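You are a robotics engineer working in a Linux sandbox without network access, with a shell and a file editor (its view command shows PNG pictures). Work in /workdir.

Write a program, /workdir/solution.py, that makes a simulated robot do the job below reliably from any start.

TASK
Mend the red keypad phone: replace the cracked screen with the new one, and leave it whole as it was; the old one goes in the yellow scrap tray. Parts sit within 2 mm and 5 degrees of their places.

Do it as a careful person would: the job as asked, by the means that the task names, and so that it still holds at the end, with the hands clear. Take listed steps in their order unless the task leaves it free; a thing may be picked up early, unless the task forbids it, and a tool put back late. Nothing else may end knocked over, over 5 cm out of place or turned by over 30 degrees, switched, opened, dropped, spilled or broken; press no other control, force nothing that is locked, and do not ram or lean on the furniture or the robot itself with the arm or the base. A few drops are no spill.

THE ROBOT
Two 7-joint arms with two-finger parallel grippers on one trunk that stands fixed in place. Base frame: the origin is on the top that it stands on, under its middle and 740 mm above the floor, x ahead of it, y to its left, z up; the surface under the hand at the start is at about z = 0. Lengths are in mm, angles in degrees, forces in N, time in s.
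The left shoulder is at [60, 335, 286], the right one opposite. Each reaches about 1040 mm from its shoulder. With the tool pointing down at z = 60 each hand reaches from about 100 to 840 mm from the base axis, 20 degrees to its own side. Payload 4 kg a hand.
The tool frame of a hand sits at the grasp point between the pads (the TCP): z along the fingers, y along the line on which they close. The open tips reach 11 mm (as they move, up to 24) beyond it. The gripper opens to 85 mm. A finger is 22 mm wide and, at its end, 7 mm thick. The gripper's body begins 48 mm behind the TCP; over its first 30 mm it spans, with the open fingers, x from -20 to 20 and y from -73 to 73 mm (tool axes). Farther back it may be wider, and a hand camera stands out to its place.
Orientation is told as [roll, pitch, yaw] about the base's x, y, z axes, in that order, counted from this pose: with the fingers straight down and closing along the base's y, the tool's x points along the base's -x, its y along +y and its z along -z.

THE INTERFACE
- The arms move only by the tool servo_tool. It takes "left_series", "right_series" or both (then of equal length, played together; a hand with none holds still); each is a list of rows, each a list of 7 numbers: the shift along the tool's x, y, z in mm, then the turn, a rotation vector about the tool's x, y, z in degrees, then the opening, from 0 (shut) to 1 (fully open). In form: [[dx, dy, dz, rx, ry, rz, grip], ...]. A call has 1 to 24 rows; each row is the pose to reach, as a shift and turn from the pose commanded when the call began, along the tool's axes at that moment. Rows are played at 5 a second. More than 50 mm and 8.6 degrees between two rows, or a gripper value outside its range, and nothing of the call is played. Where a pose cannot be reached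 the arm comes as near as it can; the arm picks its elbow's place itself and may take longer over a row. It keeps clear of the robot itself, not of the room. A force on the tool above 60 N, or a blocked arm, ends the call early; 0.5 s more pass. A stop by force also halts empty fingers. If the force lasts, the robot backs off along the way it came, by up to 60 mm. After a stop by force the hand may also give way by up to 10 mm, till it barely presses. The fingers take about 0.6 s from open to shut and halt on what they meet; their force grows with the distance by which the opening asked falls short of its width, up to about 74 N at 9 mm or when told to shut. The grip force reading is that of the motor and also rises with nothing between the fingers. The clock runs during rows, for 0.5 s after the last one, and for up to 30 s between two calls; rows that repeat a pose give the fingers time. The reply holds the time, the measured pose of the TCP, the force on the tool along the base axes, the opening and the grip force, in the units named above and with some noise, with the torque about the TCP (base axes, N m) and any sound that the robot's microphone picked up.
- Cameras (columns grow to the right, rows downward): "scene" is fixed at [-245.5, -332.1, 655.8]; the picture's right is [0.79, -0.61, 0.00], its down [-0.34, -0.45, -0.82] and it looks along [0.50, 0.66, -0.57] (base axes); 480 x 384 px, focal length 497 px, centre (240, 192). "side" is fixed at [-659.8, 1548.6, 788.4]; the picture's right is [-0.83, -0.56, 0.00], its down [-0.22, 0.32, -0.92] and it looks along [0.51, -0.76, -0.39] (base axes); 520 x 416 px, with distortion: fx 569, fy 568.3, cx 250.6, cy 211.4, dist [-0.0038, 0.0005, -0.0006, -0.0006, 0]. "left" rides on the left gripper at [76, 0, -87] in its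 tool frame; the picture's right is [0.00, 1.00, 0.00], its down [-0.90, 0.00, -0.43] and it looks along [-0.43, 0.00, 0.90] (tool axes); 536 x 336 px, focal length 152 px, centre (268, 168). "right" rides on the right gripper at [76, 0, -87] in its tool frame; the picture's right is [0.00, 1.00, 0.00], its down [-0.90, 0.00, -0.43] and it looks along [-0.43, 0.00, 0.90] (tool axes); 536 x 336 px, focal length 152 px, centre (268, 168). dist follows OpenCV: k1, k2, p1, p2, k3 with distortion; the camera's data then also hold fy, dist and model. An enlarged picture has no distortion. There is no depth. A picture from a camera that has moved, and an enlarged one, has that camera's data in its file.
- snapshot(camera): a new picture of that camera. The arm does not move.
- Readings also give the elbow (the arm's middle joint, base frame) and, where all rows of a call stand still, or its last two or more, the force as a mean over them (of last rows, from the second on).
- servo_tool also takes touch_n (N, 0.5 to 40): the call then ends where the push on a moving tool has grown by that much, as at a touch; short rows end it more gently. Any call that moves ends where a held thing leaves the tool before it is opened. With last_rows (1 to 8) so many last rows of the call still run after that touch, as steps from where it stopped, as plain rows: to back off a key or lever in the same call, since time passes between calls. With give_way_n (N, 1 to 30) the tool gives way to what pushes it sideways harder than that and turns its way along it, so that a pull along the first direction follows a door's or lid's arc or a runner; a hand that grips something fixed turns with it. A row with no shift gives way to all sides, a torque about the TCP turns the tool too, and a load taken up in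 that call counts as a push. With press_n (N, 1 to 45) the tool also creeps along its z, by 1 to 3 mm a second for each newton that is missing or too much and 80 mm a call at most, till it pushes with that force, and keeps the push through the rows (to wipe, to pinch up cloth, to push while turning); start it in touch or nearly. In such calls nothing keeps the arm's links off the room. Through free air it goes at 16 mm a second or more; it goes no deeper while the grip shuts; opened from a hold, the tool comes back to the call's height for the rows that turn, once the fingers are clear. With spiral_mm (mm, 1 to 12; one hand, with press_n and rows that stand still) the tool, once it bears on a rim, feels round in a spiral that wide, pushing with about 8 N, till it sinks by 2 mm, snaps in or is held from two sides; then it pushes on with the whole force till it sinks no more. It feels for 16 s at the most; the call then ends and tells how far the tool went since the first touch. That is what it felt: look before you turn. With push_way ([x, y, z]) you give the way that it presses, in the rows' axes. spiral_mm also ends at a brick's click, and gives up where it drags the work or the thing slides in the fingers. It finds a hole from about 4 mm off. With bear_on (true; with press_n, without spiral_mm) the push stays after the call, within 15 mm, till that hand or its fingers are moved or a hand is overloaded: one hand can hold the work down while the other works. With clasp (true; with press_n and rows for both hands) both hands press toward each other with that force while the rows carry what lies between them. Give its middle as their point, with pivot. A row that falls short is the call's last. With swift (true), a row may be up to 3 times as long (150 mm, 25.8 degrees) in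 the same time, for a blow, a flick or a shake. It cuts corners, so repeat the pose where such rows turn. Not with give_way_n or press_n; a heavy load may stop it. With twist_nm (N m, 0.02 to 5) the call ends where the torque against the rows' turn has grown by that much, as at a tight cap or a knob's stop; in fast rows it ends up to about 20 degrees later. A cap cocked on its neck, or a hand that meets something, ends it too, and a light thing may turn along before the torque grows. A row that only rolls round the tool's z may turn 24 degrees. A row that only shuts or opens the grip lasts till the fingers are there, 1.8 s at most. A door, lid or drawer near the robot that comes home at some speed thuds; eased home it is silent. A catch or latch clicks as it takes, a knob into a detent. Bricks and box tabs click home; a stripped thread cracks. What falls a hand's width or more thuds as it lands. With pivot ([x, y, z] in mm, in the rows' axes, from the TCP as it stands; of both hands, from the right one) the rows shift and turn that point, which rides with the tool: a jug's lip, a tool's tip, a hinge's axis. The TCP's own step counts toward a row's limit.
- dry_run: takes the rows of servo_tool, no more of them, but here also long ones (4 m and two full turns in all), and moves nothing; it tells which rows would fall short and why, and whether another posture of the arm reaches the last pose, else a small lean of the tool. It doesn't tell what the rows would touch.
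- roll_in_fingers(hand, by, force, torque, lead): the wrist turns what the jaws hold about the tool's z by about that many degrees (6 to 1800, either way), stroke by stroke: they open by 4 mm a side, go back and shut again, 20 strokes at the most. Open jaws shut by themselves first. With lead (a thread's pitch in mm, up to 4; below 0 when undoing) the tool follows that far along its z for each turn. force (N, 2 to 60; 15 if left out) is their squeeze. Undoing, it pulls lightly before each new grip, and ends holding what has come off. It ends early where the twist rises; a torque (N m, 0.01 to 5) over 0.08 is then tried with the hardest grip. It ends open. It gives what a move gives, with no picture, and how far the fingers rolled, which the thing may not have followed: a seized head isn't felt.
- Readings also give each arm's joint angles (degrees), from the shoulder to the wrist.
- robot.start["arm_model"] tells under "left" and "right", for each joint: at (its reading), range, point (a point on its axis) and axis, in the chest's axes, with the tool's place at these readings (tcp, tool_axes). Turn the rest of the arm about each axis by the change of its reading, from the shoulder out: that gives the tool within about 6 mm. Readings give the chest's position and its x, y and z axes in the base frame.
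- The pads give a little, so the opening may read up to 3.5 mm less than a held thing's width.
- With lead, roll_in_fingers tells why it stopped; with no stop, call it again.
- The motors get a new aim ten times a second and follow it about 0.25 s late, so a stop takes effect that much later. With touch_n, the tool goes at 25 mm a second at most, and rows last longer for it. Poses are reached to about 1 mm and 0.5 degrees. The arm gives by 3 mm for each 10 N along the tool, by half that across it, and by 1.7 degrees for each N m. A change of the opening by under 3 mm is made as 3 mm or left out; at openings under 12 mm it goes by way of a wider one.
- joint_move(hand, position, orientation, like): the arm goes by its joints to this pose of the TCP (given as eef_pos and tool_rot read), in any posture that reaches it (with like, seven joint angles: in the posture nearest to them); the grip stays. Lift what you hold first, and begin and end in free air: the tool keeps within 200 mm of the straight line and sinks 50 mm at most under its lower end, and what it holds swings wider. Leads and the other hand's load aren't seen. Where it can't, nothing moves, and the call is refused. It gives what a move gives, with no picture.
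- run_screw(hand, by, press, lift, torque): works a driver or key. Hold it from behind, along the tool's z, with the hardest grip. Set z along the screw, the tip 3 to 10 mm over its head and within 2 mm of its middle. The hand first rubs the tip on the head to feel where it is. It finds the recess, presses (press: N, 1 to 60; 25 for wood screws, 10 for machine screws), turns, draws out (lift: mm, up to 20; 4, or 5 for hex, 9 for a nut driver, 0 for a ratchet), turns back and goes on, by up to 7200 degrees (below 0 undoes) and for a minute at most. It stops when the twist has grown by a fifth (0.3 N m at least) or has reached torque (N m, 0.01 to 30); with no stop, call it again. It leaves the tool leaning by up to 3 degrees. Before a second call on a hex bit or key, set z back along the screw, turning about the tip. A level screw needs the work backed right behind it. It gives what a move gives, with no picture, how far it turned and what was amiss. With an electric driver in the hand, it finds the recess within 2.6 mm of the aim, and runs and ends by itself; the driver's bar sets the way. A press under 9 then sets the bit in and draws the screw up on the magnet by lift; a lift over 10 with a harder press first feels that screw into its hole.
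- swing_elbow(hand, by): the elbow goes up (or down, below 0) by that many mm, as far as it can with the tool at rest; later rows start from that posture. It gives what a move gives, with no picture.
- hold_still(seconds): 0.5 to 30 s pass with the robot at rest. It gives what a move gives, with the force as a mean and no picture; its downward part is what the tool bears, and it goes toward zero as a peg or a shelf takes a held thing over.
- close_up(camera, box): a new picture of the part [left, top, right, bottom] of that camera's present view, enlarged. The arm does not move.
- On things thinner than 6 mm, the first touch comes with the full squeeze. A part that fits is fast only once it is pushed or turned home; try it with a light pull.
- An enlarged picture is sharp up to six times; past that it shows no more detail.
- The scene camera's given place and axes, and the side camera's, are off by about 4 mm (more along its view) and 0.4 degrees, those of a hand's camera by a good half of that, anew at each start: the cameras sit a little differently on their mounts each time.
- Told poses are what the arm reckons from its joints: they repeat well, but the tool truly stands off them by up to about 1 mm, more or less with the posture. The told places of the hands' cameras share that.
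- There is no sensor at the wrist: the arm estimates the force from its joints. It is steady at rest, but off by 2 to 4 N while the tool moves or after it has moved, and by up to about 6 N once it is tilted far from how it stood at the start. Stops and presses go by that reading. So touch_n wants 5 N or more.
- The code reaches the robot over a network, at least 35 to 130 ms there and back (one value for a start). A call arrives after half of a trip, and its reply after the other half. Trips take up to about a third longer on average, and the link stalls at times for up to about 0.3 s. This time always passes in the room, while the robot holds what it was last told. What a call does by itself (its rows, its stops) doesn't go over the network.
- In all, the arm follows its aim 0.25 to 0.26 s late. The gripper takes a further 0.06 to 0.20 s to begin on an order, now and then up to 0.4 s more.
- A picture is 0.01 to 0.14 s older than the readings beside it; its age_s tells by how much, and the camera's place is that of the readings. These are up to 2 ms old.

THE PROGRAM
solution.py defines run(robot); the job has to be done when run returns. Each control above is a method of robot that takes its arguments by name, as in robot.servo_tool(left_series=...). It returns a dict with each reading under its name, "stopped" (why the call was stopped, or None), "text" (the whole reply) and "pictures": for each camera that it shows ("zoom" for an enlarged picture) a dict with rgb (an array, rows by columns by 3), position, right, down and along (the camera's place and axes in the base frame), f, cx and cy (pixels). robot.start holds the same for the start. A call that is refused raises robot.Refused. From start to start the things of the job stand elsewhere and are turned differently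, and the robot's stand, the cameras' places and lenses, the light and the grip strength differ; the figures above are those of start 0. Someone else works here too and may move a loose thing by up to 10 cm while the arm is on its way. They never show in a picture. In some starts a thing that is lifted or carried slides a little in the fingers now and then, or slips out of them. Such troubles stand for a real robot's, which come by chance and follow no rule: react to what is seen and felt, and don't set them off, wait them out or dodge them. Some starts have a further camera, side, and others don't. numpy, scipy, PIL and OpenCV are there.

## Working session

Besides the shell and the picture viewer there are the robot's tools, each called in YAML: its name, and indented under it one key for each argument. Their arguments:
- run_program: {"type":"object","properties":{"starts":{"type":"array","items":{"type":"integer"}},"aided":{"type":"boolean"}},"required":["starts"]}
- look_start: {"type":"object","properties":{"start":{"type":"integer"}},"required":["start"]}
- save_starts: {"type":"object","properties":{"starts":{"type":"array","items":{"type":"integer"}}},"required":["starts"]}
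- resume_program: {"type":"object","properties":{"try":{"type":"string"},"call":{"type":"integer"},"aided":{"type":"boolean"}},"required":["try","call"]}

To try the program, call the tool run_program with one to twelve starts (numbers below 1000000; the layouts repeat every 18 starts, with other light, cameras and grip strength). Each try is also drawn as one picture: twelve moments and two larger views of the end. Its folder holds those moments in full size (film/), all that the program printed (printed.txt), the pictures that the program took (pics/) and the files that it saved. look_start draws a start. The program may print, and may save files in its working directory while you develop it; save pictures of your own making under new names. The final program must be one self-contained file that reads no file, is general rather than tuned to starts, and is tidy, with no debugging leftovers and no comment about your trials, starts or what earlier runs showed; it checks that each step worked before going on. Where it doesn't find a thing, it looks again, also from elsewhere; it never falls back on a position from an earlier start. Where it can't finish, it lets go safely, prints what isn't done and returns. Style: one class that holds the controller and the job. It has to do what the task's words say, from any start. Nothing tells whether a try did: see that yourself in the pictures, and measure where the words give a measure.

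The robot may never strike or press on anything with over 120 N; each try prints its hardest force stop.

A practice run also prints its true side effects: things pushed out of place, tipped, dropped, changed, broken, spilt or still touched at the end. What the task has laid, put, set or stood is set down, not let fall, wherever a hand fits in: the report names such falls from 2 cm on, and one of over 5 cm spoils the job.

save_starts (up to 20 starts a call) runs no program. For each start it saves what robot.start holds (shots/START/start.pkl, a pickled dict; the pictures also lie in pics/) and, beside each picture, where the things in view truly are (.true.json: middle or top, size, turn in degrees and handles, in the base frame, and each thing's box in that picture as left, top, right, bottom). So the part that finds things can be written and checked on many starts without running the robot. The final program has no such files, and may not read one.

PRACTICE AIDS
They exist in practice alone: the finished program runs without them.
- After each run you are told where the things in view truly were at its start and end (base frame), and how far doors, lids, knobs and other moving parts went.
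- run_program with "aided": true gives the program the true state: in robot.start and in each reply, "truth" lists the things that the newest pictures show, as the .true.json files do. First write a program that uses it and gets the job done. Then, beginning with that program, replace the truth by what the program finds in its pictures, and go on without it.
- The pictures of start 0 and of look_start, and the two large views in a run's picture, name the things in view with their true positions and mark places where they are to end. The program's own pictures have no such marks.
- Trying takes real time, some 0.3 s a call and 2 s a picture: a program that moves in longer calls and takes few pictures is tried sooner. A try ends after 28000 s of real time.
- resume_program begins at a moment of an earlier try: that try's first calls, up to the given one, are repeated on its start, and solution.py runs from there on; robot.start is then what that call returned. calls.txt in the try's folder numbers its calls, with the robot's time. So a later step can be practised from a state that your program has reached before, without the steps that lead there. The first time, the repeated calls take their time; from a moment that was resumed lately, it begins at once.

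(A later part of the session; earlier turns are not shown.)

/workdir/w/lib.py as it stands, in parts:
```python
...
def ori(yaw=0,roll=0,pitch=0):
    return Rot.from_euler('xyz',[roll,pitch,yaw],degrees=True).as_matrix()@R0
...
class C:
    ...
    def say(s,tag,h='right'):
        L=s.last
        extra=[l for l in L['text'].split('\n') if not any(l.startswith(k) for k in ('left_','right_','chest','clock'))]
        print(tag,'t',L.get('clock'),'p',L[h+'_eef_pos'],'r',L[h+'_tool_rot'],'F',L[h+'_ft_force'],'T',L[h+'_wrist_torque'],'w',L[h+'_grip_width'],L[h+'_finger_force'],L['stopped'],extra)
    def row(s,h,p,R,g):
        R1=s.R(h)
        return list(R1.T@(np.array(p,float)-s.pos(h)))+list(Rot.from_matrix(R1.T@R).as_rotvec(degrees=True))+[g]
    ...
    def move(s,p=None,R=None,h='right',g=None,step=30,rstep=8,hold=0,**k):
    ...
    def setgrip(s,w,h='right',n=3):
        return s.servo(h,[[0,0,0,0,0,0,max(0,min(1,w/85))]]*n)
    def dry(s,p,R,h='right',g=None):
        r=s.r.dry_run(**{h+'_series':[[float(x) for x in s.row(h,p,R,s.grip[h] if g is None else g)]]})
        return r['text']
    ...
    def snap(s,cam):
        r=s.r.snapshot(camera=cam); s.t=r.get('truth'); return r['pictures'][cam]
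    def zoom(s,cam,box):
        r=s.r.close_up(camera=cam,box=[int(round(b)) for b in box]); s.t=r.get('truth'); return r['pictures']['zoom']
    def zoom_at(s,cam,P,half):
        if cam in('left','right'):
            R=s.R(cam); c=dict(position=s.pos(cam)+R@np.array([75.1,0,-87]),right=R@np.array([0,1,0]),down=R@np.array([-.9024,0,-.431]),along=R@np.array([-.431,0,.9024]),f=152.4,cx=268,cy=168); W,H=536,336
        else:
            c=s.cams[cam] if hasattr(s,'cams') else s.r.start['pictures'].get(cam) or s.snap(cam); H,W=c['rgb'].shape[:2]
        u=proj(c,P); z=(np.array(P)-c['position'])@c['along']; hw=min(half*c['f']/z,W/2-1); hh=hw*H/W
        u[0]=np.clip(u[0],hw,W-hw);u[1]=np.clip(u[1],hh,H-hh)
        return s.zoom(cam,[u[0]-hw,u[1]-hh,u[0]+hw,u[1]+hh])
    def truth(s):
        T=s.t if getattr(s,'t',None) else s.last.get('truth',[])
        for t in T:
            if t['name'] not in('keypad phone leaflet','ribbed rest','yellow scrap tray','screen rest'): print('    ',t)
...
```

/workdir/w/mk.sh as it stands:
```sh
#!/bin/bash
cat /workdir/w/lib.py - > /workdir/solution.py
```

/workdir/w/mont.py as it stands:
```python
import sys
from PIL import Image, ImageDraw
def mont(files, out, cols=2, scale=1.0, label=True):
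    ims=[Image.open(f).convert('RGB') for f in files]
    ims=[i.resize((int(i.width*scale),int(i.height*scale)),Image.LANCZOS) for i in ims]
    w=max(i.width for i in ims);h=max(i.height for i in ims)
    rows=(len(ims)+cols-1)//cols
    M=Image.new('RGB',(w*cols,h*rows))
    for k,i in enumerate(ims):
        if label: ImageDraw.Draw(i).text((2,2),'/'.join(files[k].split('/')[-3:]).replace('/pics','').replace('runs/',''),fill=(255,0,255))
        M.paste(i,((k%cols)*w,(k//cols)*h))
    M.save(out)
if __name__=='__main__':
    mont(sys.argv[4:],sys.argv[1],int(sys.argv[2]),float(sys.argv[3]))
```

```bash
cd /workdir; r=runs/003_start1; head -32 $r/printed.txt; ls $r/pics; python3 w/mont.py w/a.png 3 1.0 $(ls $r/pics/*.png | tail -n +5)
```

```text
left [175, 340, 25] 90 left hand would fall short: row 1 (row 1: joint 4, 7 at its end (1 is at the shoulder); short by 137.0 mm and 28.0 degrees; no clear posture reaches the last pose from here; it does with the tool turned by [-21.0, 21.0, 0.0] degrees about the base axes)
left [175, 340, 25] -90 left hand would fall short: row 1 (row 1: joint 4 at its end (1 is at the shoulder); short by 128.0 mm and 26.0 degrees; no clear posture reaches the last pose from here; it does with the tool turned by [0.0, 30.0, 0.0] degrees about the base axes)
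left [175, 340, 25] 180 left hand would fall short: row 1 (row 1: joint 4 at its end (1 is at the shoulder); short by 136.0 mm and 54.0 degrees; no clear posture reaches the last pose from here; it does with the tool turned by [-21.0, 21.0, 0.0] degrees about the base axes)
left [175, 340, 120] 90 left hand would fall short: row 1 (row 1: joint 4 at its end (1 is at the shoulder); short by 82.0 mm and 18.0 degrees; no clear posture reaches the last pose from here; it does with the tool turned by [-21.0, 21.0, 0.0] degrees about the base axes)
left [155, 540, 15] 90 left hand would fall short: row 1 (row 1: joint 4, 7 at its end (1 is at the shoulder); short by 14.0 mm and 3.0 degrees; another posture of the arm reaches the last pose)
left [250, 540, 15] 0 every row is in reach
left [250, 540, 15] 90 every row is in reach
left [214, 168, 15] 90 left hand would fall short: row 1 (row 1: the arm would meet the other arm; short by 151.0 mm and 24.0 degrees; no clear posture reaches the last pose from here; it does with the tool turned by [-11.0, 11.0, 0.0] degrees about the base axes)
right [175, 340, 25] 90 right hand would fall short: row 1 (row 1: the arm would meet the robot's body; short by 38.0 mm and 7.0 degrees; no clear posture reaches the last pose from here; it does with the tool turned by [21.0, 21.0, 0.0] degrees about the base axes)
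right [175, 340, 25] -90 right hand would fall short: row 1 (row 1: the arm would meet the robot's body; short by 38.0 mm and 7.0 degrees; no clear posture reaches the last pose from here; it does with the tool turned by [21.0, 21.0, 0.0] degrees about the base axes)
right [175, 340, 25] 180 right hand would fall short: row 1 (row 1: joint 7 at its end (1 is at the shoulder); short by 181.0 mm and 71.0 degrees; another posture of the arm reaches the last pose)
right [155, 480, 25] 90 right hand would fall short: row 1 (row 1: the arm would meet the other arm; short by 203.0 mm and 32.0 degrees; no clear posture reaches the last pose from here)
right [80, 155, 25] 90 every row is in reach
right [80, 155, 25] 0 every row is in reach
right [214, 168, 15] 90 every row is in reach
l t 2.6 p [399.7, 649.9, 330.8] r [0.0, -0.1, 0.0] F [-1.3, -1.3, -0.6] T [0.27, -0.34, 0.04] w 85.2 0.0 None ["left joints allow a turn about the tool's z of: [360.0, -90.0]"]
l t 5.3 p [129.9, 780.7, 300.1] r [-0.1, -0.1, 60.1] F [-0.2, -1.6, 0.4] T [0.2, -0.12, -0.01] w 85.2 0.2 None ["left joints allow a turn about the tool's z of: [360.0, -70.0]"]
clock: 5.3
left_eef_pos: [129.9, 780.7, 300.1]
left_tool_rot: [-0.1, -0.1, 60.1]
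left_ft_force: [-0.2, -1.6, 0.4]
left_wrist_torque: [0.2, -0.12, -0.01]
left_grip_width: 85.2
left_finger_force: 0.2
left_joint angles: [-51.5, 24.3, 45.8, 83.3, -17.6, 79.7, -142.2]
left_elbow: [165.0, 473.0, 667.0]
right_eef_pos: [375.1, 29.7, 300.4]
right_tool_rot: [0.1, 0.0, 0.0]
right_ft_force: [-0.1, 0.1, 0.3]
right_wrist_torque: [-0.02, 0.01, 0.01]
right_grip_width: 85.2
right_finger_force: 0.1
000_left.json
000_left.png
000_right.json
000_right.png
000_scene.json
000_scene.png
000_side.json
000_side.png
027_right.json
027_right.png
030_right.json
030_right.png
031_scene.json
031_scene.png
032_side.json
032_side.png
034_right.json
034_right.png
035_scene.json
035_scene.png
036_side.json
036_side.png
037_zoom.json
037_zoom.png
```

View /workdir/w/a.png

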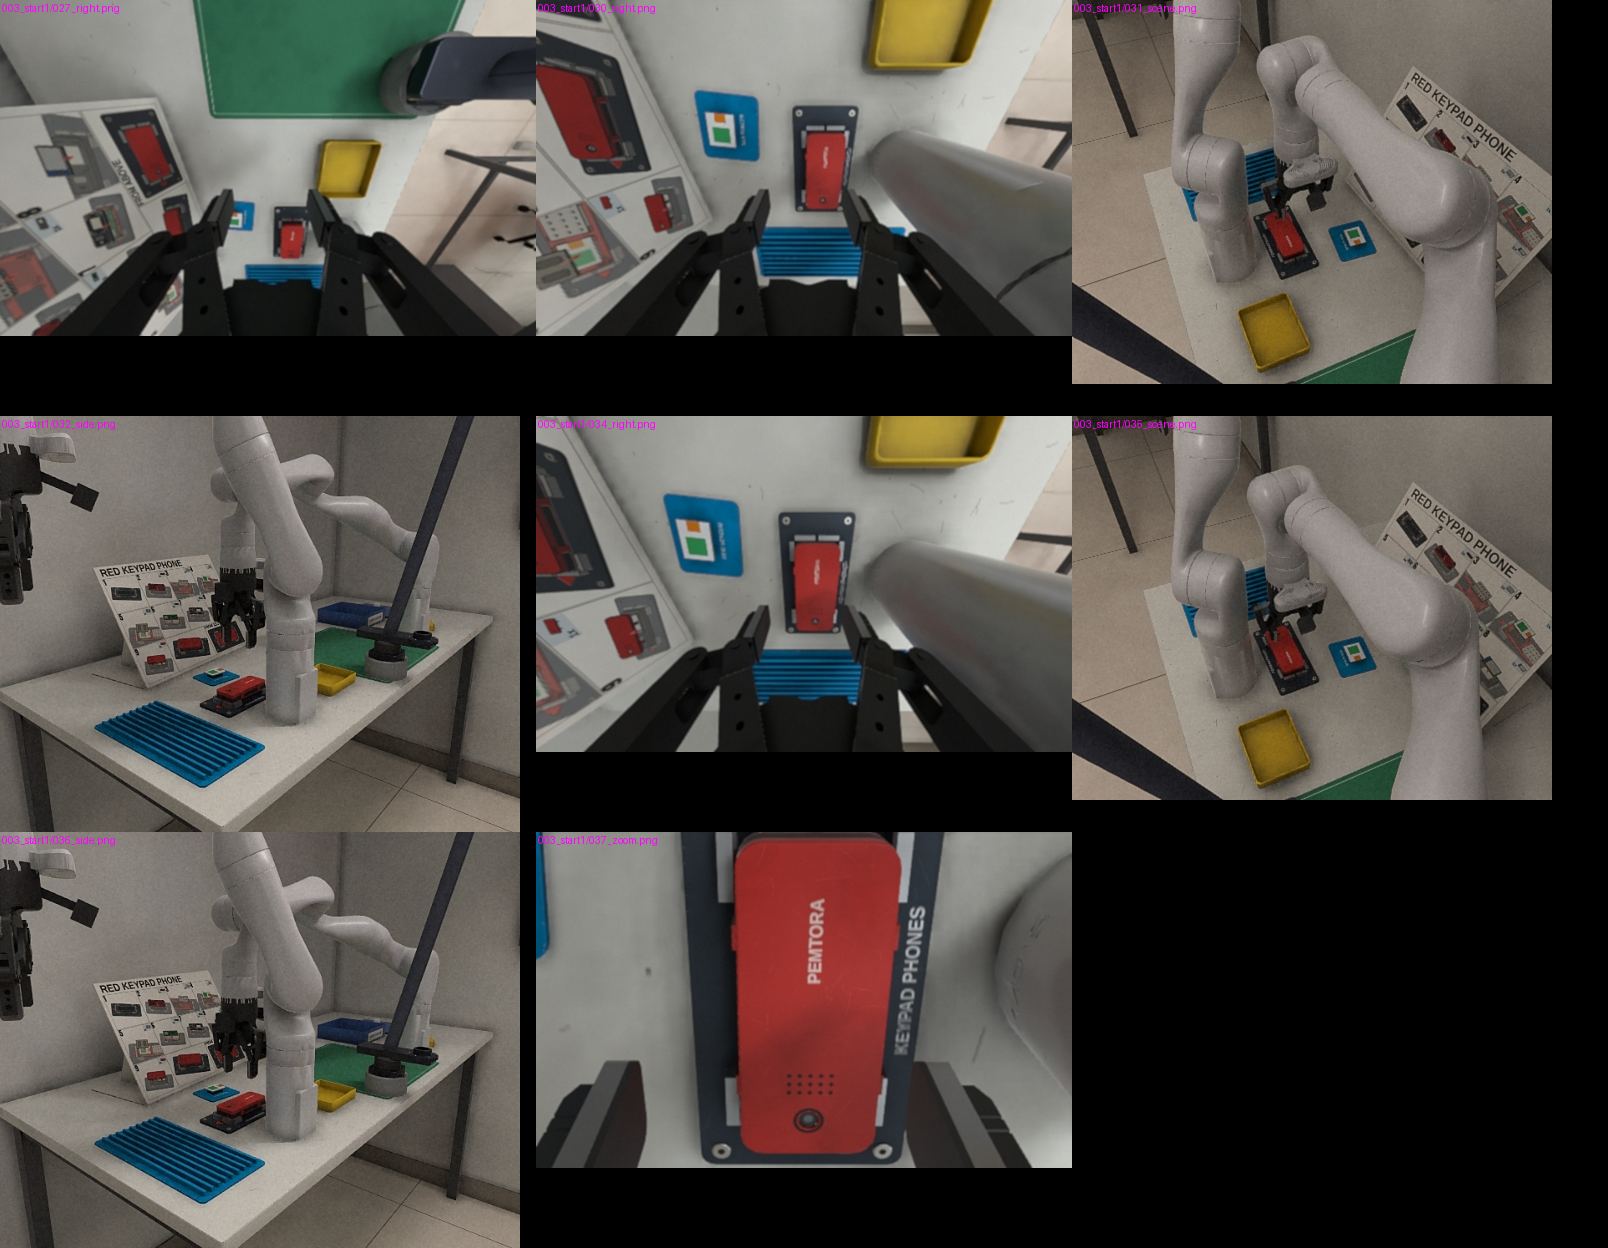

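```bash
cd /workdir; w/mk.sh <<'EOF'
import re,time
def run(robot):
    c=C(robot)
    c.move([400,650,330],ori(0),'left')
    c.move([130,780,300],ori(60),'left')
    c.move([230,100,200],ori(80),g=0.7)
    c.move([240,300,100],ori(80)); c.say('r')
    def probe(y,z,R,g):
        a=c.row('right',[245,y,z],R,g); b=c.row('right',[145,y,z],R,g)
        rows=[[float(x) for x in c.row('right',[x,y,z],R,g)] for x in [245]+list(range(210,164,-2))][:24]
        t=robot.dry_run(right_series=rows)['text']
        return t
    for g in (0.7,0.4):
      for y in (310,340,370):
        for roll,pitch in ((0,0),(15,0),(30,0),(45,0),(-15,0),(0,5),(0,10)):
            t0=time.time()
            R=Rot.from_euler('xy',[roll,pitch],degrees=True).as_matrix()@ori(90)
            print(g,y,roll,pitch,probe(y,22,R,g)[:260],round(time.time()-t0,1))
EOF
```

```text
(no output)
```

run_program:
  starts: [1]

```text
start 1: the program ran to its end; ended at 12 s after 46 calls; force stops 0; side effects: none; picture: runs/004_start1/film.png
truly, at the start (base frame, mm): new screen middle [310.0, 284.0, 13.0], turned -96.0 degrees; red faceplate middle [175.0, 340.0, 19.0], turned -90.0 degrees; inner frame middle [175.0, 340.0, 24.0], turned -90.0 degrees; red battery cover middle [175.0, 340.0, 24.0], turned -90.0 degrees; yellow scrap tray top [80.0, 155.0, 4.0], turned -90.0 degrees; keypad phone leaflet middle [486.0, 246.0, 133.0], turned -83.0 degrees; screen rest middle [305.0, 284.0, 6.0], turned -96.0 degrees; ribbed rest middle [155.0, 540.0, 6.0], turned -90.0 degrees; yellow scrap tray middle [80.0, 155.0, 13.0], turned -90.0 degrees
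truly, at the end (base frame, mm): new screen middle [310.0, 284.0, 13.0], turned -96.0 degrees; red faceplate middle [175.0, 340.0, 19.0], turned -90.0 degrees; inner frame middle [175.0, 340.0, 24.0], turned -90.0 degrees; red battery cover middle [175.0, 340.0, 24.0], turned -90.0 degrees; yellow scrap tray top [80.0, 155.0, 4.0], turned -90.0 degrees; screen rest middle [305.0, 284.0, 6.0], turned -96.0 degrees; yellow scrap tray middle [80.0, 155.0, 13.0], turned -90.0 degrees; keypad phone leaflet middle [486.0, 246.0, 133.0], turned -83.0 degrees; ribbed rest middle [155.0, 540.0, 6.0], turned -90.0 degrees
e 0.2
0.4 340 0 5 right hand would fall short: row 1, 19, 20, 21, 22, 23, 24 (row 1: joint 7 at its end (1 is at the shoulder); short by 7.0 mm and 1.0 degrees; no clear posture reaches the last pose from here; it does with the tool turned by [21.0, 21.0, -2.0] degrees about th 0.2
0.4 340 0 10 right hand would fall short: row 1, 22, 23, 24 (row 1: joint 7 at its end (1 is at the shoulder); short by 18.0 mm and 3.0 degrees; no clear posture reaches the last pose from here; it does with the tool turned by [10.0, 11.0, -2.0] degrees about the base axes 0.1
0.4 370 0 0 right hand would fall short: row 1, 2, 18, 19, 20, 21, 22, 23, 24 (row 1: joint 7 at its end (1 is at the shoulder); short by 21.0 mm and 2.0 degrees; no clear posture reaches the last pose from here; it does with the tool turned by [21.0, 21.0, 0.0] degrees a 0.2
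0.4 370 15 0 right hand would fall short: row 16, 17, 18, 19, 20, 21, 22, 23, 24 (row 16: the arm would meet the robot's body; short by 5.0 mm and 0.0 degrees; no clear posture reaches the last pose from here; it does with the tool turned by [0.0, 29.0, 8.0] degrees about  0.2
0.4 370 30 0 right hand would fall short: row 15, 16, 17, 18, 19, 20, 21, 22, 23, 24 (row 15: the arm would meet the robot's body; short by 3.0 mm and 0.0 degrees; no clear posture reaches the last pose from here; it does with the tool turned by [0.0, 26.0, 15.0] degrees a 0.3
0.4 370 45 0 right hand would fall short: row 16, 17, 18, 19, 20, 21, 22, 23, 24 (row 16: the arm would meet the robot's body; short by 4.0 mm and 0.0 degrees; no clear posture reaches the last pose from here; it does with the tool turned by [-21.0, 15.0, 15.0] degrees abo 0.3
0.4 370 -15 0 right hand would fall short: row 1, 2, 3, 4, 5, 6, 7, 8, 9, 10, 11, 12, 13, 14, 15, 16, 17, 18, 19, 20, 21, 22, 23, 24 (row 1: joint 7 at its end (1 is at the shoulder); short by 65.0 mm and 11.0 degrees; no clear posture reaches the last pose from here) 0.2
0.4 370 0 5 right hand would fall short: row 1, 2, 3, 4, 5, 6, 7, 8, 9, 10, 11, 12, 13, 22, 23, 24 (row 1: joint 7 at its end (1 is at the shoulder); short by 32.0 mm and 4.0 degrees; no clear posture reaches the last pose from here; it does with the tool turned by [21.0, 0.2
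0.4 370 0 10 right hand would fall short: row 1, 2, 3, 4, 5, 6, 7, 8, 9, 10, 11, 12, 13, 14, 15, 16, 17, 18, 19, 20, 21, 22, 23, 24 (row 1: joint 7 at its end (1 is at the shoulder); short by 42.0 mm and 6.0 degrees; no clear posture reaches the last pose from here; it doe 0.2
```

```bash
cd /workdir; r=runs/004_start1; sed 's/right hand would fall short: //; s/(1 is at the shoulder)//; s/no clear posture.*//' $r/printed.txt | cut -c1-200
```

```text
r t 9.1 p [240.5, 301.2, 100.5] r [0.4, 0.0, 79.8] F [0.4, -0.1, -0.7] T [0.15, -0.15, 0.03] w 60.0 0.0 None ["right joints allow a turn about the tool's z of: [360.0, -10.0]"]
0.7 310 0 0 row 16, 17, 18, 19, 20, 21, 22, 23, 24 (row 16: the arm would meet the robot's body; short by 4.0 mm and 0.0 degrees; 
0.7 310 15 0 row 20, 21, 22, 23, 24 (row 20: the arm would meet the robot's body; short by 3.0 mm and 0.0 degrees; 
0.7 310 30 0 row 23, 24 (row 23: the arm would meet the robot's body; short by 5.0 mm and 0.0 degrees; 
0.7 310 45 0 every row is in reach 0.2
0.7 310 -15 0 row 1, 2, 3, 4, 5, 6, 7, 8, 9, 10, 11, 12, 13, 14, 15, 16, 17, 18, 19, 20, 21, 22, 23, 24 (row 1: joint 7 at its end ; short by 26.0 mm and 6.0 degrees; 
0.7 310 0 5 row 20, 21, 22, 23, 24 (row 20: the arm would meet the robot's body; short by 5.0 mm and 0.0 degrees; 
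0.7 310 0 10 row 23, 24 (row 23: the arm would meet the robot's body; short by 5.0 mm and 0.0 degrees; 
0.7 340 0 0 row 15, 16, 17, 18, 19, 20, 21, 22, 23, 24 (row 15: the arm would meet the robot's body; short by 3.0 mm and 0.0 degrees; 
0.7 340 15 0 row 15, 16, 17, 18, 19, 20, 21, 22, 23, 24 (row 15: the arm would meet the robot's body; short by 3.0 mm and 0.0 degrees; 
0.7 340 30 0 row 17, 18, 19, 20, 21, 22, 23, 24 (row 17: the arm would meet the robot's body; short by 3.0 mm and 0.0 degrees; 
0.7 340 45 0 row 19, 20, 21, 22, 23, 24 (row 19: the arm would meet the robot's body; short by 4.0 mm and 0.0 degrees; 
0.7 340 -15 0 row 1, 2, 3, 4, 5, 6, 7, 8, 9, 10, 11, 12, 13, 14, 15, 16, 17, 18, 19, 20, 21, 22, 23, 24 (row 1: joint 7 at its end ; short by 45.0 mm and 9.0 degrees; 
0.7 340 0 5 row 1, 19, 20, 21, 22, 23, 24 (row 1: joint 7 at its end ; short by 7.0 mm and 1.0 degrees; 
0.7 340 0 10 row 1, 22, 23, 24 (row 1: joint 7 at its end ; short by 18.0 mm and 3.0 degrees; 
0.7 370 0 0 row 1, 2, 18, 19, 20, 21, 22, 23, 24 (row 1: joint 7 at its end ; short by 21.0 mm and 2.0 degrees; 
0.7 370 15 0 row 16, 17, 18, 19, 20, 21, 22, 23, 24 (row 16: the arm would meet the robot's body; short by 5.0 mm and 0.0 degrees; 
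0.7 370 30 0 row 15, 16, 17, 18, 19, 20, 21, 22, 23, 24 (row 15: the arm would meet the robot's body; short by 3.0 mm and 0.0 degrees; 
0.7 370 45 0 row 16, 17, 18, 19, 20, 21, 22, 23, 24 (row 16: the arm would meet the robot's body; short by 4.0 mm and 0.0 degrees; 
0.7 370 -15 0 row 1, 2, 3, 4, 5, 6, 7, 8, 9, 10, 11, 12, 13, 14, 15, 16, 17, 18, 19, 20, 21, 22, 23, 24 (row 1: joint 7 at its end ; short by 65.0 mm and 11.0 degrees; 
0.7 370 0 5 row 1, 2, 3, 4, 5, 6, 7, 8, 9, 10, 11, 12, 13, 22, 23, 24 (row 1: joint 7 at its end ; short by 32.0 mm and 4.0 degrees; 
0.7 370 0 10 row 1, 2, 3, 4, 5, 6, 7, 8, 9, 10, 11, 12, 13, 14, 15, 16, 17, 18, 19, 20, 21, 22, 23, 24 (row 1: joint 7 at its end ; short by 42.0 mm and 6.0 degrees; 
0.4 310 0 0 row 16, 17, 18, 19, 20, 21, 22, 23, 24 (row 16: the arm would meet the robot's body; short by 4.0 mm and 0.0 degrees; 
0.4 310 15 0 row 20, 21, 22, 23, 24 (row 20: the arm would meet the robot's body; short by 3.0 mm and 0.0 degrees; 
0.4 310 30 0 row 23, 24 (row 23: the arm would meet the robot's body; short by 5.0 mm and 0.0 degrees; 
0.4 310 45 0 every row is in reach 0.2
0.4 310 -15 0 row 1, 2, 3, 4, 5, 6, 7, 8, 9, 10, 11, 12, 13, 14, 15, 16, 17, 18, 19, 20, 21, 22, 23, 24 (row 1: joint 7 at its end ; short by 26.0 mm and 6.0 degrees; 
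0.4 310 0 5 row 20, 21, 22, 23, 24 (row 20: the arm would meet the robot's body; short by 5.0 mm and 0.0 degrees; 
0.4 310 0 10 row 23, 24 (row 23: the arm would meet the robot's body; short by 5.0 mm and 0.0 degrees; 
0.4 340 0 0 row 15, 16, 17, 18, 19, 20, 21, 22, 23, 24 (row 15: the arm would meet the robot's body; short by 3.0 mm and 0.0 degrees; 
0.4 340 15 0 row 15, 16, 17, 18, 19, 20, 21, 22, 23, 24 (row 15: the arm would meet the robot's body; short by 3.0 mm and 0.0 degrees; 
0.4 340 30 0 row 17, 18, 19, 20, 21, 22, 23, 24 (row 17: the arm would meet the robot's body; short by 3.0 mm and 0.0 degrees; 
0.4 340 45 0 row 19, 20, 21, 22, 23, 24 (row 19: the arm would meet the robot's body; short by 4.0 mm and 0.0 degrees; 
0.4 340 -15 0 row 1, 2, 3, 4, 5, 6, 7, 8, 9, 10, 11, 12, 13, 14, 15, 16, 17, 18, 19, 20, 21, 22, 23, 24 (row 1: joint 7 at its end ; short by 45.0 mm and 9.0 degrees; 
0.4 340 0 5 row 1, 19, 20, 21, 22, 23, 24 (row 1: joint 7 at its end ; short by 7.0 mm and 1.0 degrees; 
0.4 340 0 10 row 1, 22, 23, 24 (row 1: joint 7 at its end ; short by 18.0 mm and 3.0 degrees; 
0.4 370 0 0 row 1, 2, 18, 19, 20, 21, 22, 23, 24 (row 1: joint 7 at its end ; short by 21.0 mm and 2.0 degrees; 
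0.4 370 15 0 row 16, 17, 18, 19, 20, 21, 22, 23, 24 (row 16: the arm would meet the robot's body; short by 5.0 mm and 0.0 degrees; 
0.4 370 30 0 row 15, 16, 17, 18, 19, 20, 21, 22, 23, 24 (row 15: the arm would meet the robot's body; short by 3.0 mm and 0.0 degrees; 
0.4 370 45 0 row 16, 17, 18, 19, 20, 21, 22, 23, 24 (row 16: the arm would meet the robot's body; short by 4.0 mm and 0.0 degrees; 
0.4 370 -15 0 row 1, 2, 3, 4, 5, 6, 7, 8, 9, 10, 11, 12, 13, 14, 15, 16, 17, 18, 19, 20, 21, 22, 23, 24 (row 1: joint 7 at its end ; short by 65.0 mm and 11.0 degrees; 
0.4 370 0 5 row 1, 2, 3, 4, 5, 6, 7, 8, 9, 10, 11, 12, 13, 22, 23, 24 (row 1: joint 7 at its end ; short by 32.0 mm and 4.0 degrees; 
0.4 370 0 10 row 1, 2, 3, 4, 5, 6, 7, 8, 9, 10, 11, 12, 13, 14, 15, 16, 17, 18, 19, 20, 21, 22, 23, 24 (row 1: joint 7 at its end ; short by 42.0 mm and 6.0 degrees; 
```

```bash
cd /workdir; w/mk.sh <<'EOF'
import re,time
def lean(yaw,roll=0,pitch=0): return Rot.from_euler('xy',[roll,pitch],degrees=True).as_matrix()@ori(yaw)
def run(robot):
    c=C(robot)
    c.move([400,650,330],ori(0),'left')
    c.move([130,780,300],ori(60),'left')
    c.move([230,100,200],ori(-80),g=0.7)
    c.move([230,300,100],ori(-90)); c.say('r'); print(c.last['right_joint angles'])
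    c.snap('right'); c.truth()
    def probe(y,z,R,g):
        xs=[220]+list(range(200,154,-2))
        rows=[[float(x) for x in c.row('right',[x,y,z],R,g)] for x in xs][:24]
        t=robot.dry_run(right_series=rows)['text']
        m=re.search(r'\(row (\d+): (.*?); short by ([\d.]+) mm and ([\d.]+)',t)
        if not m: return t
        return '%.0f %s'%(xs[int(m[1])-1]+float(m[3]),'' if 'body' in m[2] else m[0])
    for w in (85,60,50,36,0):
      c.setgrip(w)
      for y in (300,310,320,330,340,350,360,370,380):
        print(w,y,[probe(y,40,lean(-90,roll,pitch),w/85) for roll,pitch in ((0,0),(15,0),(30,0),(45,0),(0,5))])
EOF
```

```text
(no output)
```

run_program:
  starts: [1]
  aided: true

```text
start 1: the program ran to its end; ended at 33 s after 235 calls; force stops 0; side effects: none; picture: runs/005_start1/film.png
truly, at the start (base frame, mm): new screen middle [310.0, 284.0, 13.0], turned -96.0 degrees; red faceplate middle [175.0, 340.0, 19.0], turned -90.0 degrees; inner frame middle [175.0, 340.0, 24.0], turned -90.0 degrees; red battery cover middle [175.0, 340.0, 24.0], turned -90.0 degrees; yellow scrap tray top [80.0, 155.0, 4.0], turned -90.0 degrees; keypad phone leaflet middle [486.0, 246.0, 133.0], turned -83.0 degrees; screen rest middle [305.0, 284.0, 6.0], turned -96.0 degrees; ribbed rest middle [155.0, 540.0, 6.0], turned -90.0 degrees; yellow scrap tray middle [80.0, 155.0, 13.0], turned -90.0 degrees
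truly, at the end (base frame, mm): new screen middle [310.0, 284.0, 13.0], turned -96.0 degrees; red faceplate middle [175.0, 340.0, 19.0], turned -90.0 degrees; inner frame middle [175.0, 340.0, 24.0], turned -90.0 degrees; red battery cover middle [175.0, 340.0, 24.0], turned -90.0 degrees; yellow scrap tray top [80.0, 155.0, 4.0], turned -90.0 degrees; screen rest middle [305.0, 284.0, 6.0], turned -96.0 degrees; yellow scrap tray middle [80.0, 155.0, 13.0], turned -90.0 degrees; keypad phone leaflet middle [486.0, 246.0, 133.0], turned -83.0 degrees; ribbed rest middle [155.0, 540.0, 6.0], turned -90.0 degrees
 -90.0, 'tilt': 0, 'foot_top_z': [17.0, 31.0]}
     {'name': 'red battery cover', 'centre': [175.0, 340.0, 24.0], 'size': [112.0, 51.0, 15.0], 'yaw': -90.0, 'tilt': 0, 'foot_top_z': [17.0, 32.0]}
85 300 ['189 ', '183 ', '174 ', '168 ', '185 ']
85 310 ['192 ', '189 ', '183 ', '174 ', '188 ']
85 320 ['193 ', '192 ', '188 ', '183 ', '189 ']
85 330 ['193 ', '193 ', '192 ', '189 ', '189 ']
85 340 ['193 ', '193 ', '193 ', '192 ', '189 ']
85 350 ['193 ', '193 ', '193 ', '193 ', '189 ']
85 360 ['191 ', '193 ', '193 ', '193 ', '187 ']
85 370 ['187 ', '191 ', '193 ', '193 ', '183 ']
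85 380 ['180 ', '187 ', '191 ', '192 ', '176 ']
60 300 ['183 ', '172 ', '166 ', 'every row is in reach', '176 ']
60 310 ['186 ', '178 ', '173 ', '168 ', '179 ']
60 320 ['187 ', '183 ', '178 ', '174 ', '180 ']
60 330 ['187 ', '186 ', '181 ', '178 ', '180 ']
60 340 ['187 ', '187 ', '183 ', '181 ', '180 ']
60 350 ['187 ', '187 ', '186 ', '183 ', '180 ']
60 360 ['185 ', '187 ', '187 ', '184 ', '178 ']
60 370 ['181 ', '187 ', '187 ', '186 ', '173 ']
60 380 ['174 ', '185 ', '187 ', '187 ', '167 ']
50 300 ['182 ', '169 ', '162 ', 'every row is in reach', '176 ']
50 310 ['185 ', '177 ', '169 ', '164 ', '179 ']
50 320 ['186 ', '182 ', '174 ', '170 ', '180 ']
50 330 ['186 ', '185 ', '178 ', '174 ', '180 ']
50 340 ['186 ', '186 ', '183 ', '177 ', '180 ']
50 350 ['186 ', '186 ', '186 ', '181 ', '179 ']
50 360 ['184 ', '186 ', '187 ', '184 ', '177 ']
50 370 ['180 ', '186 ', '186 ', '186 ', '173 ']
50 380 ['173 ', '184 ', '187 ', '187 ', '166 ']
36 300 ['181 ', '168 ', 'every row is in reach', 'every row is in reach', '175 ']
36 310 ['184 ', '177 ', '163 ', 'every row is in reach', '178 ']
36 320 ['185 ', '182 ', '171 ', '164 ', '179 ']
36 330 ['185 ', '185 ', '178 ', '169 ', '179 ']
36 340 ['185 ', '185 ', '182 ', '174 ', '179 ']
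36 350 ['185 ', '185 ', '185 ', '180 ', '179 ']
36 360 ['183 ', '185 ', '186 ', '183 ', '177 ']
36 370 ['179 ', '185 ', '185 ', '185 ', '172 ']
36 380 ['172 ', '183 ', '185 ', '186 ', '166 ']
0 300 ['176 ', '165 ', 'every row is in reach', 'every row is in reach', '170 ']
0 310 ['179 ', '173 ', '159 ', 'every row is in reach', '173 ']
0 320 ['180 ', '177 ', '169 ', 'every row is in reach', '174 ']
0 330 ['180 ', '180 ', '175 ', '165 ', '174 ']
0 340 ['180 ', '180 ', '178 ', '173 ', '174 ']
0 350 ['180 ', '180 ', '180 ', '177 ', '174 ']
0 360 ['178 ', '180 ', '180 ', '180 ', '172 ']
0 370 ['174 ', '179 ', '180 ', '180 ', '168 ']
0 380 ['167 ', '176 ', '180 ', '180 ', '161 ']
```

```bash
cd /workdir; r=$(ls -d runs/* | tail -1); cut -c1-250 $r/printed.txt
```

```text
r t 9.2 p [229.2, 300.4, 100.2] r [0.2, -0.4, -89.7] F [0.3, -0.3, 1.4] T [0.07, -0.1, 0.05] w 59.2 0.1 None ["right joints allow a turn about the tool's z of: [210.0, -170.0]"]
[80.3, 58.1, 14.3, 50.9, -12.4, 72.6, 21.5]
     {'name': 'new screen', 'centre': [310.0, 284.0, 13.0], 'size': [42.0, 34.0, 3.0], 'yaw': -96.0, 'tilt': 0, 'foot_top_z': [11.0, 14.0]}
     {'name': 'red faceplate', 'centre': [175.0, 340.0, 19.0], 'size': [112.0, 48.0, 9.0], 'yaw': -90.0, 'tilt': 0, 'foot_top_z': [14.0, 23.0]}
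     {'name': 'inner frame', 'centre': [175.0, 340.0, 24.0], 'size': [112.0, 48.0, 14.0], 'yaw': -90.0, 'tilt': 0, 'foot_top_z': [17.0, 31.0]}
     {'name': 'red battery cover', 'centre': [175.0, 340.0, 24.0], 'size': [112.0, 51.0, 15.0], 'yaw': -90.0, 'tilt': 0, 'foot_top_z': [17.0, 32.0]}
85 300 ['189 ', '183 ', '174 ', '168 ', '185 ']
85 310 ['192 ', '189 ', '183 ', '174 ', '188 ']
85 320 ['193 ', '192 ', '188 ', '183 ', '189 ']
85 330 ['193 ', '193 ', '192 ', '189 ', '189 ']
85 340 ['193 ', '193 ', '193 ', '192 ', '189 ']
85 350 ['193 ', '193 ', '193 ', '193 ', '189 ']
85 360 ['191 ', '193 ', '193 ', '193 ', '187 ']
85 370 ['187 ', '191 ', '193 ', '193 ', '183 ']
85 380 ['180 ', '187 ', '191 ', '192 ', '176 ']
60 300 ['183 ', '172 ', '166 ', 'every row is in reach', '176 ']
60 310 ['186 ', '178 ', '173 ', '168 ', '179 ']
60 320 ['187 ', '183 ', '178 ', '174 ', '180 ']
60 330 ['187 ', '186 ', '181 ', '178 ', '180 ']
60 340 ['187 ', '187 ', '183 ', '181 ', '180 ']
60 350 ['187 ', '187 ', '186 ', '183 ', '180 ']
60 360 ['185 ', '187 ', '187 ', '184 ', '178 ']
60 370 ['181 ', '187 ', '187 ', '186 ', '173 ']
60 380 ['174 ', '185 ', '187 ', '187 ', '167 ']
50 300 ['182 ', '169 ', '162 ', 'every row is in reach', '176 ']
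50 310 ['185 ', '177 ', '169 ', '164 ', '179 ']
50 320 ['186 ', '182 ', '174 ', '170 ', '180 ']
50 330 ['186 ', '185 ', '178 ', '174 ', '180 ']
50 340 ['186 ', '186 ', '183 ', '177 ', '180 ']
50 350 ['186 ', '186 ', '186 ', '181 ', '179 ']
50 360 ['184 ', '186 ', '187 ', '184 ', '177 ']
50 370 ['180 ', '186 ', '186 ', '186 ', '173 ']
50 380 ['173 ', '184 ', '187 ', '187 ', '166 ']
36 300 ['181 ', '168 ', 'every row is in reach', 'every row is in reach', '175 ']
36 310 ['184 ', '177 ', '163 ', 'every row is in reach', '178 ']
36 320 ['185 ', '182 ', '171 ', '164 ', '179 ']
36 330 ['185 ', '185 ', '178 ', '169 ', '179 ']
36 340 ['185 ', '185 ', '182 ', '174 ', '179 ']
36 350 ['185 ', '185 ', '185 ', '180 ', '179 ']
36 360 ['183 ', '185 ', '186 ', '183 ', '177 ']
36 370 ['179 ', '185 ', '185 ', '185 ', '172 ']
36 380 ['172 ', '183 ', '185 ', '186 ', '166 ']
0 300 ['176 ', '165 ', 'every row is in reach', 'every row is in reach', '170 ']
0 310 ['179 ', '173 ', '159 ', 'every row is in reach', '173 ']
0 320 ['180 ', '177 ', '169 ', 'every row is in reach', '174 ']
0 330 ['180 ', '180 ', '175 ', '165 ', '174 ']
0 340 ['180 ', '180 ', '178 ', '173 ', '174 ']
0 350 ['180 ', '180 ', '180 ', '177 ', '174 ']
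0 360 ['178 ', '180 ', '180 ', '180 ', '172 ']
0 370 ['174 ', '179 ', '180 ', '180 ', '168 ']
0 380 ['167 ', '176 ', '180 ', '180 ', '161 ']
```

```bash
cd /workdir; cat >> w/lib.py <<'EOF'
def lean(yaw,roll=0,pitch=0): return Rot.from_euler('xy',[roll,pitch],degrees=True).as_matrix()@ori(yaw)
EOF
w/mk.sh <<'EOF'
def run(robot):
    c=C(robot)
    c.move([400,650,330],ori(0),'left')
    c.move([130,780,300],ori(60),'left')
    c.move([300,100,300],ori(0),g=1)
    c.move([380,240,230],lean(0,0,-10)); c.say('r')
    c.snap('right')
    for x in (110,190,270,350):
        for y in (0,50,100):
            c.zoom('right',[x,y,x+96,y+60])
EOF
```

```text
(no output)
```

run_program:
  starts: [13]
  aided: true

```text
start 13: the program ran to its end; ended at 7 s after 17 calls; force stops 0; side effects: none; picture: runs/006_start13/film.png
truly, at the start (base frame, mm): new screen middle [298.0, 236.0, 13.0], turned -61.0 degrees; red faceplate middle [175.0, 340.0, 19.0], turned -90.0 degrees; inner frame middle [175.0, 340.0, 24.0], turned -90.0 degrees; red battery cover middle [175.0, 340.0, 24.0], turned -90.0 degrees; yellow scrap tray top [80.0, 155.0, 4.0], turned -90.0 degrees; keypad phone leaflet middle [495.0, 235.0, 133.0], turned -87.0 degrees; screen rest middle [293.0, 234.0, 6.0], turned -61.0 degrees; ribbed rest middle [155.0, 540.0, 6.0], turned -90.0 degrees; yellow scrap tray middle [80.0, 155.0, 13.0], turned -90.0 degrees
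truly, at the end (base frame, mm): new screen middle [298.0, 236.0, 13.0], turned -61.0 degrees; red faceplate middle [175.0, 340.0, 19.0], turned -90.0 degrees; inner frame middle [175.0, 340.0, 24.0], turned -90.0 degrees; red battery cover middle [175.0, 340.0, 24.0], turned -90.0 degrees; yellow scrap tray top [80.0, 155.0, 4.0], turned -90.0 degrees; keypad phone leaflet middle [495.0, 235.0, 133.0], turned -87.0 degrees; screen rest middle [293.0, 234.0, 6.0], turned -61.0 degrees; ribbed rest middle [155.0, 540.0, 6.0], turned -90.0 degrees; yellow scrap tray middle [80.0, 155.0, 13.0], turned -90.0 degrees
r t 6.7 p [380.6, 240.4, 230.2] r [0.0, -9.8, 0.0] F [0.0, -0.9, -0.6] T [0.04, -0.02, 0.03] w 85.1 0.0 None ["right joints allow a turn about the tool's z of: [310.0, -70.0]"]
```

```bash
cd /workdir; cat > w/last.sh <<'EOF'
#!/bin/bash
# montage of the last run's own pictures: last.sh cols scale [first] [count]
r=$(ls -d /workdir/runs/* | sort -V | tail -1)
python3 /workdir/w/mont.py /workdir/w/a.png $1 $2 $(ls $r/pics/*.png | grep -v '/000_' | tail -n +${3:-1} | head -${4:-100})
EOF
chmod +x w/last.sh; w/last.sh 3 1.0
```

```text
(no output)
```

View /workdir/w/a.png

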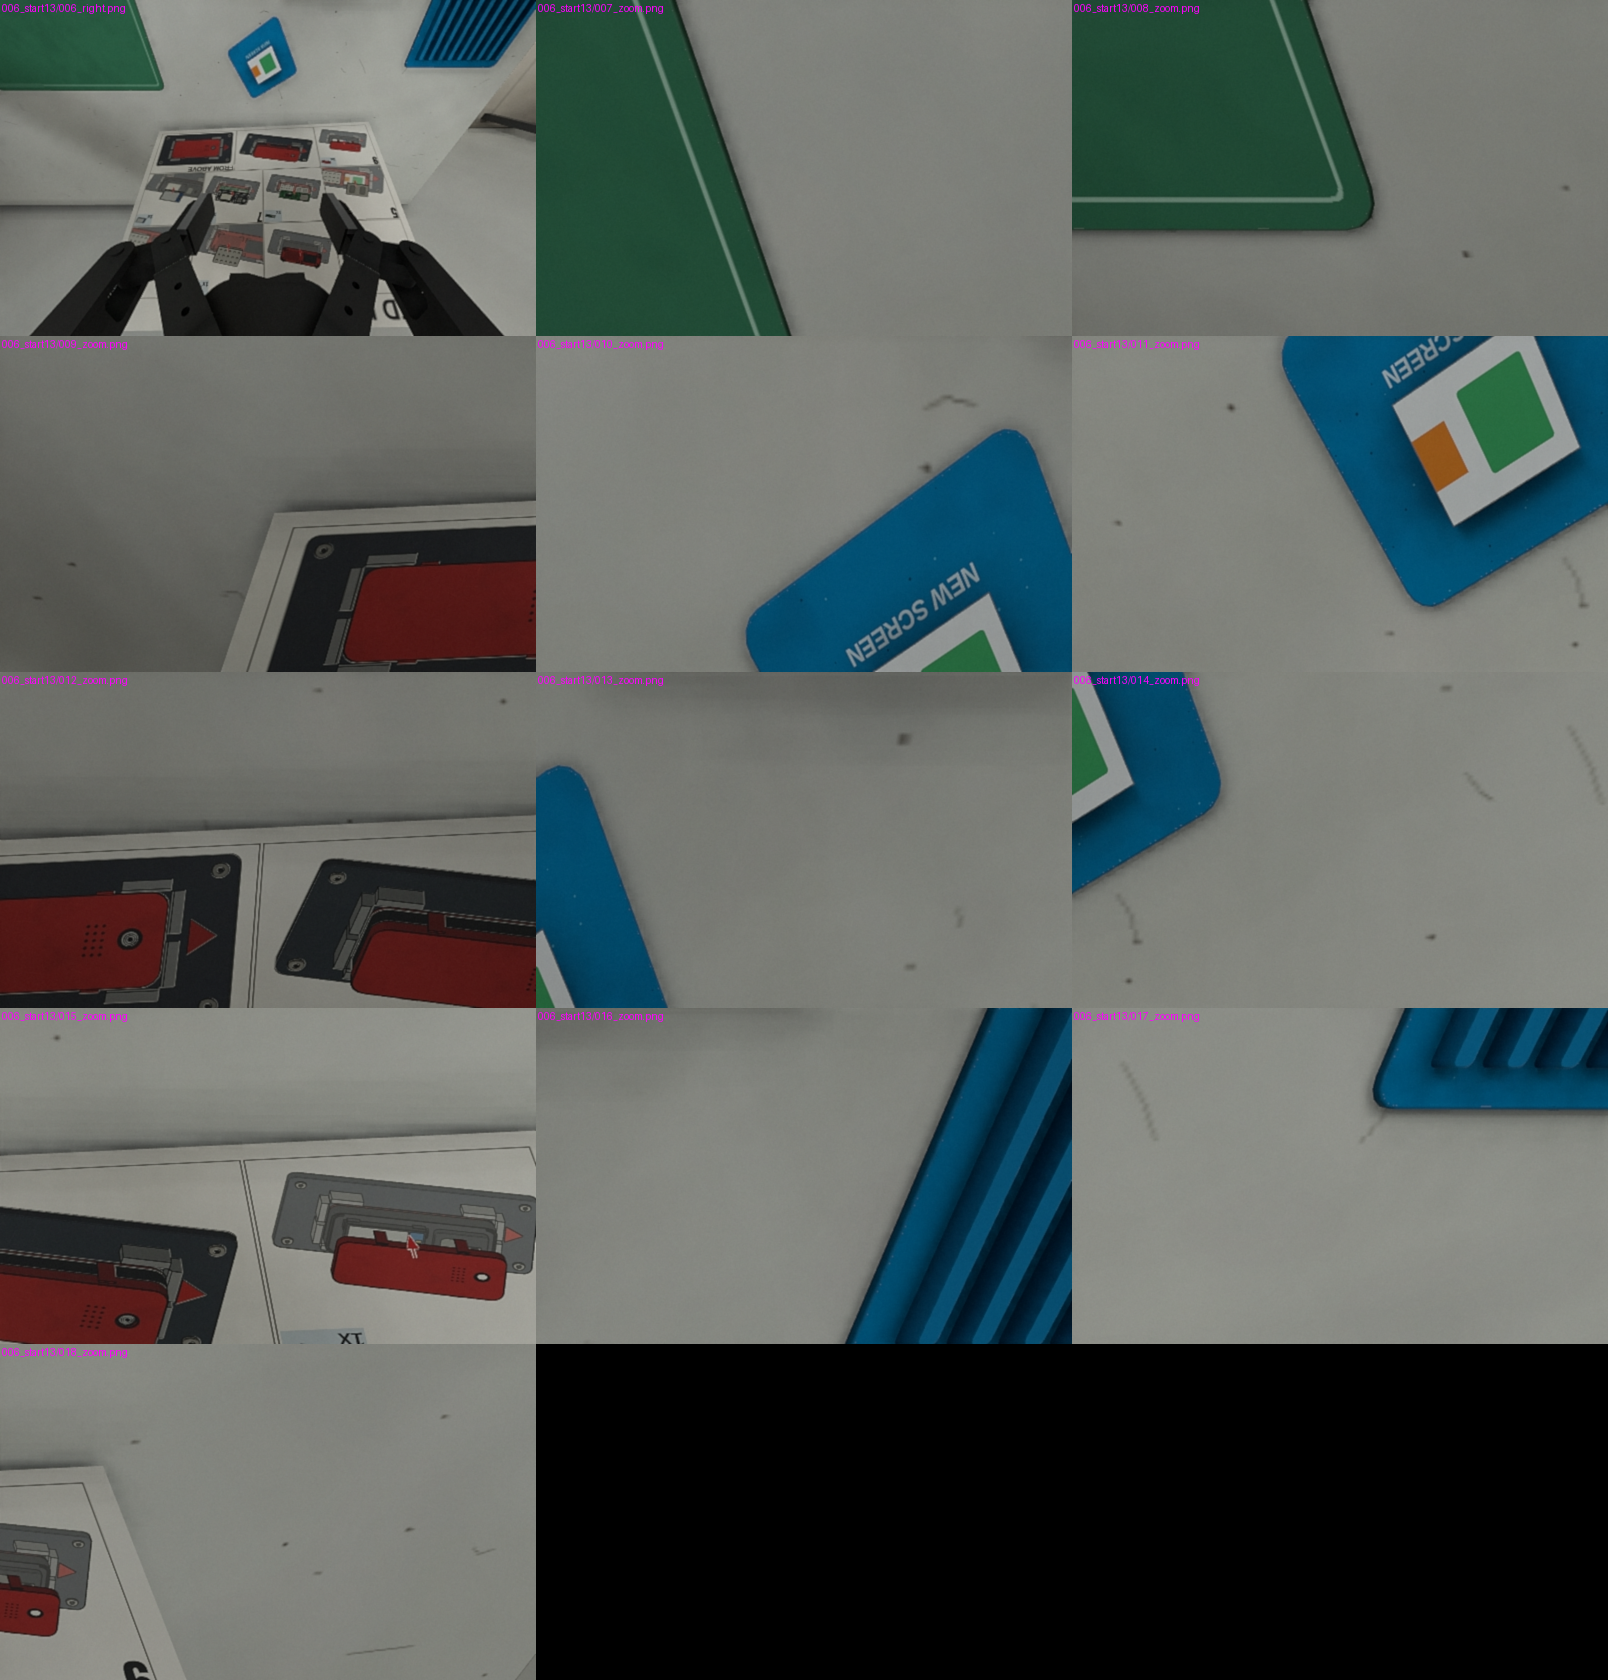

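```bash
cd /workdir; w/mk.sh <<'EOF'
def run(robot):
    c=C(robot)
    c.move([400,650,330],ori(0),'left')
    c.move([130,780,300],ori(60),'left')
    c.move([240,150,220],ori(-90),g=0.7)
    c.move([240,300,100],ori(-180)); c.say('r')
    c.move([260,330,45],lean(180,0,20),g=1); c.say('r')
    c.zoom_at('right',[199,315,22],35); c.zoom_at('right',[199,365,22],35)
    c.move([240,300,100],ori(-170),g=0.7)
    c.move([200,280,100],lean(-90,30));
    c.move([175,300,80],lean(-90,50)); c.say('r')
    c.snap('right')
    c.zoom_at('right',[175,340,25],100)
    for w in (60,56,52):
        c.setgrip(w)
        for roll in (45,50,55,60,65):
            print(w,roll,[ (y,c.dry([175,y,45],lean(-90,roll))[-60:] if 0 else 'ok' if 'every' in c.dry([174-2,y,45],lean(-90,roll)) else '-') for y in (320,325,330,335,340,345,350,360)])
EOF
```

```text
(no output)
```

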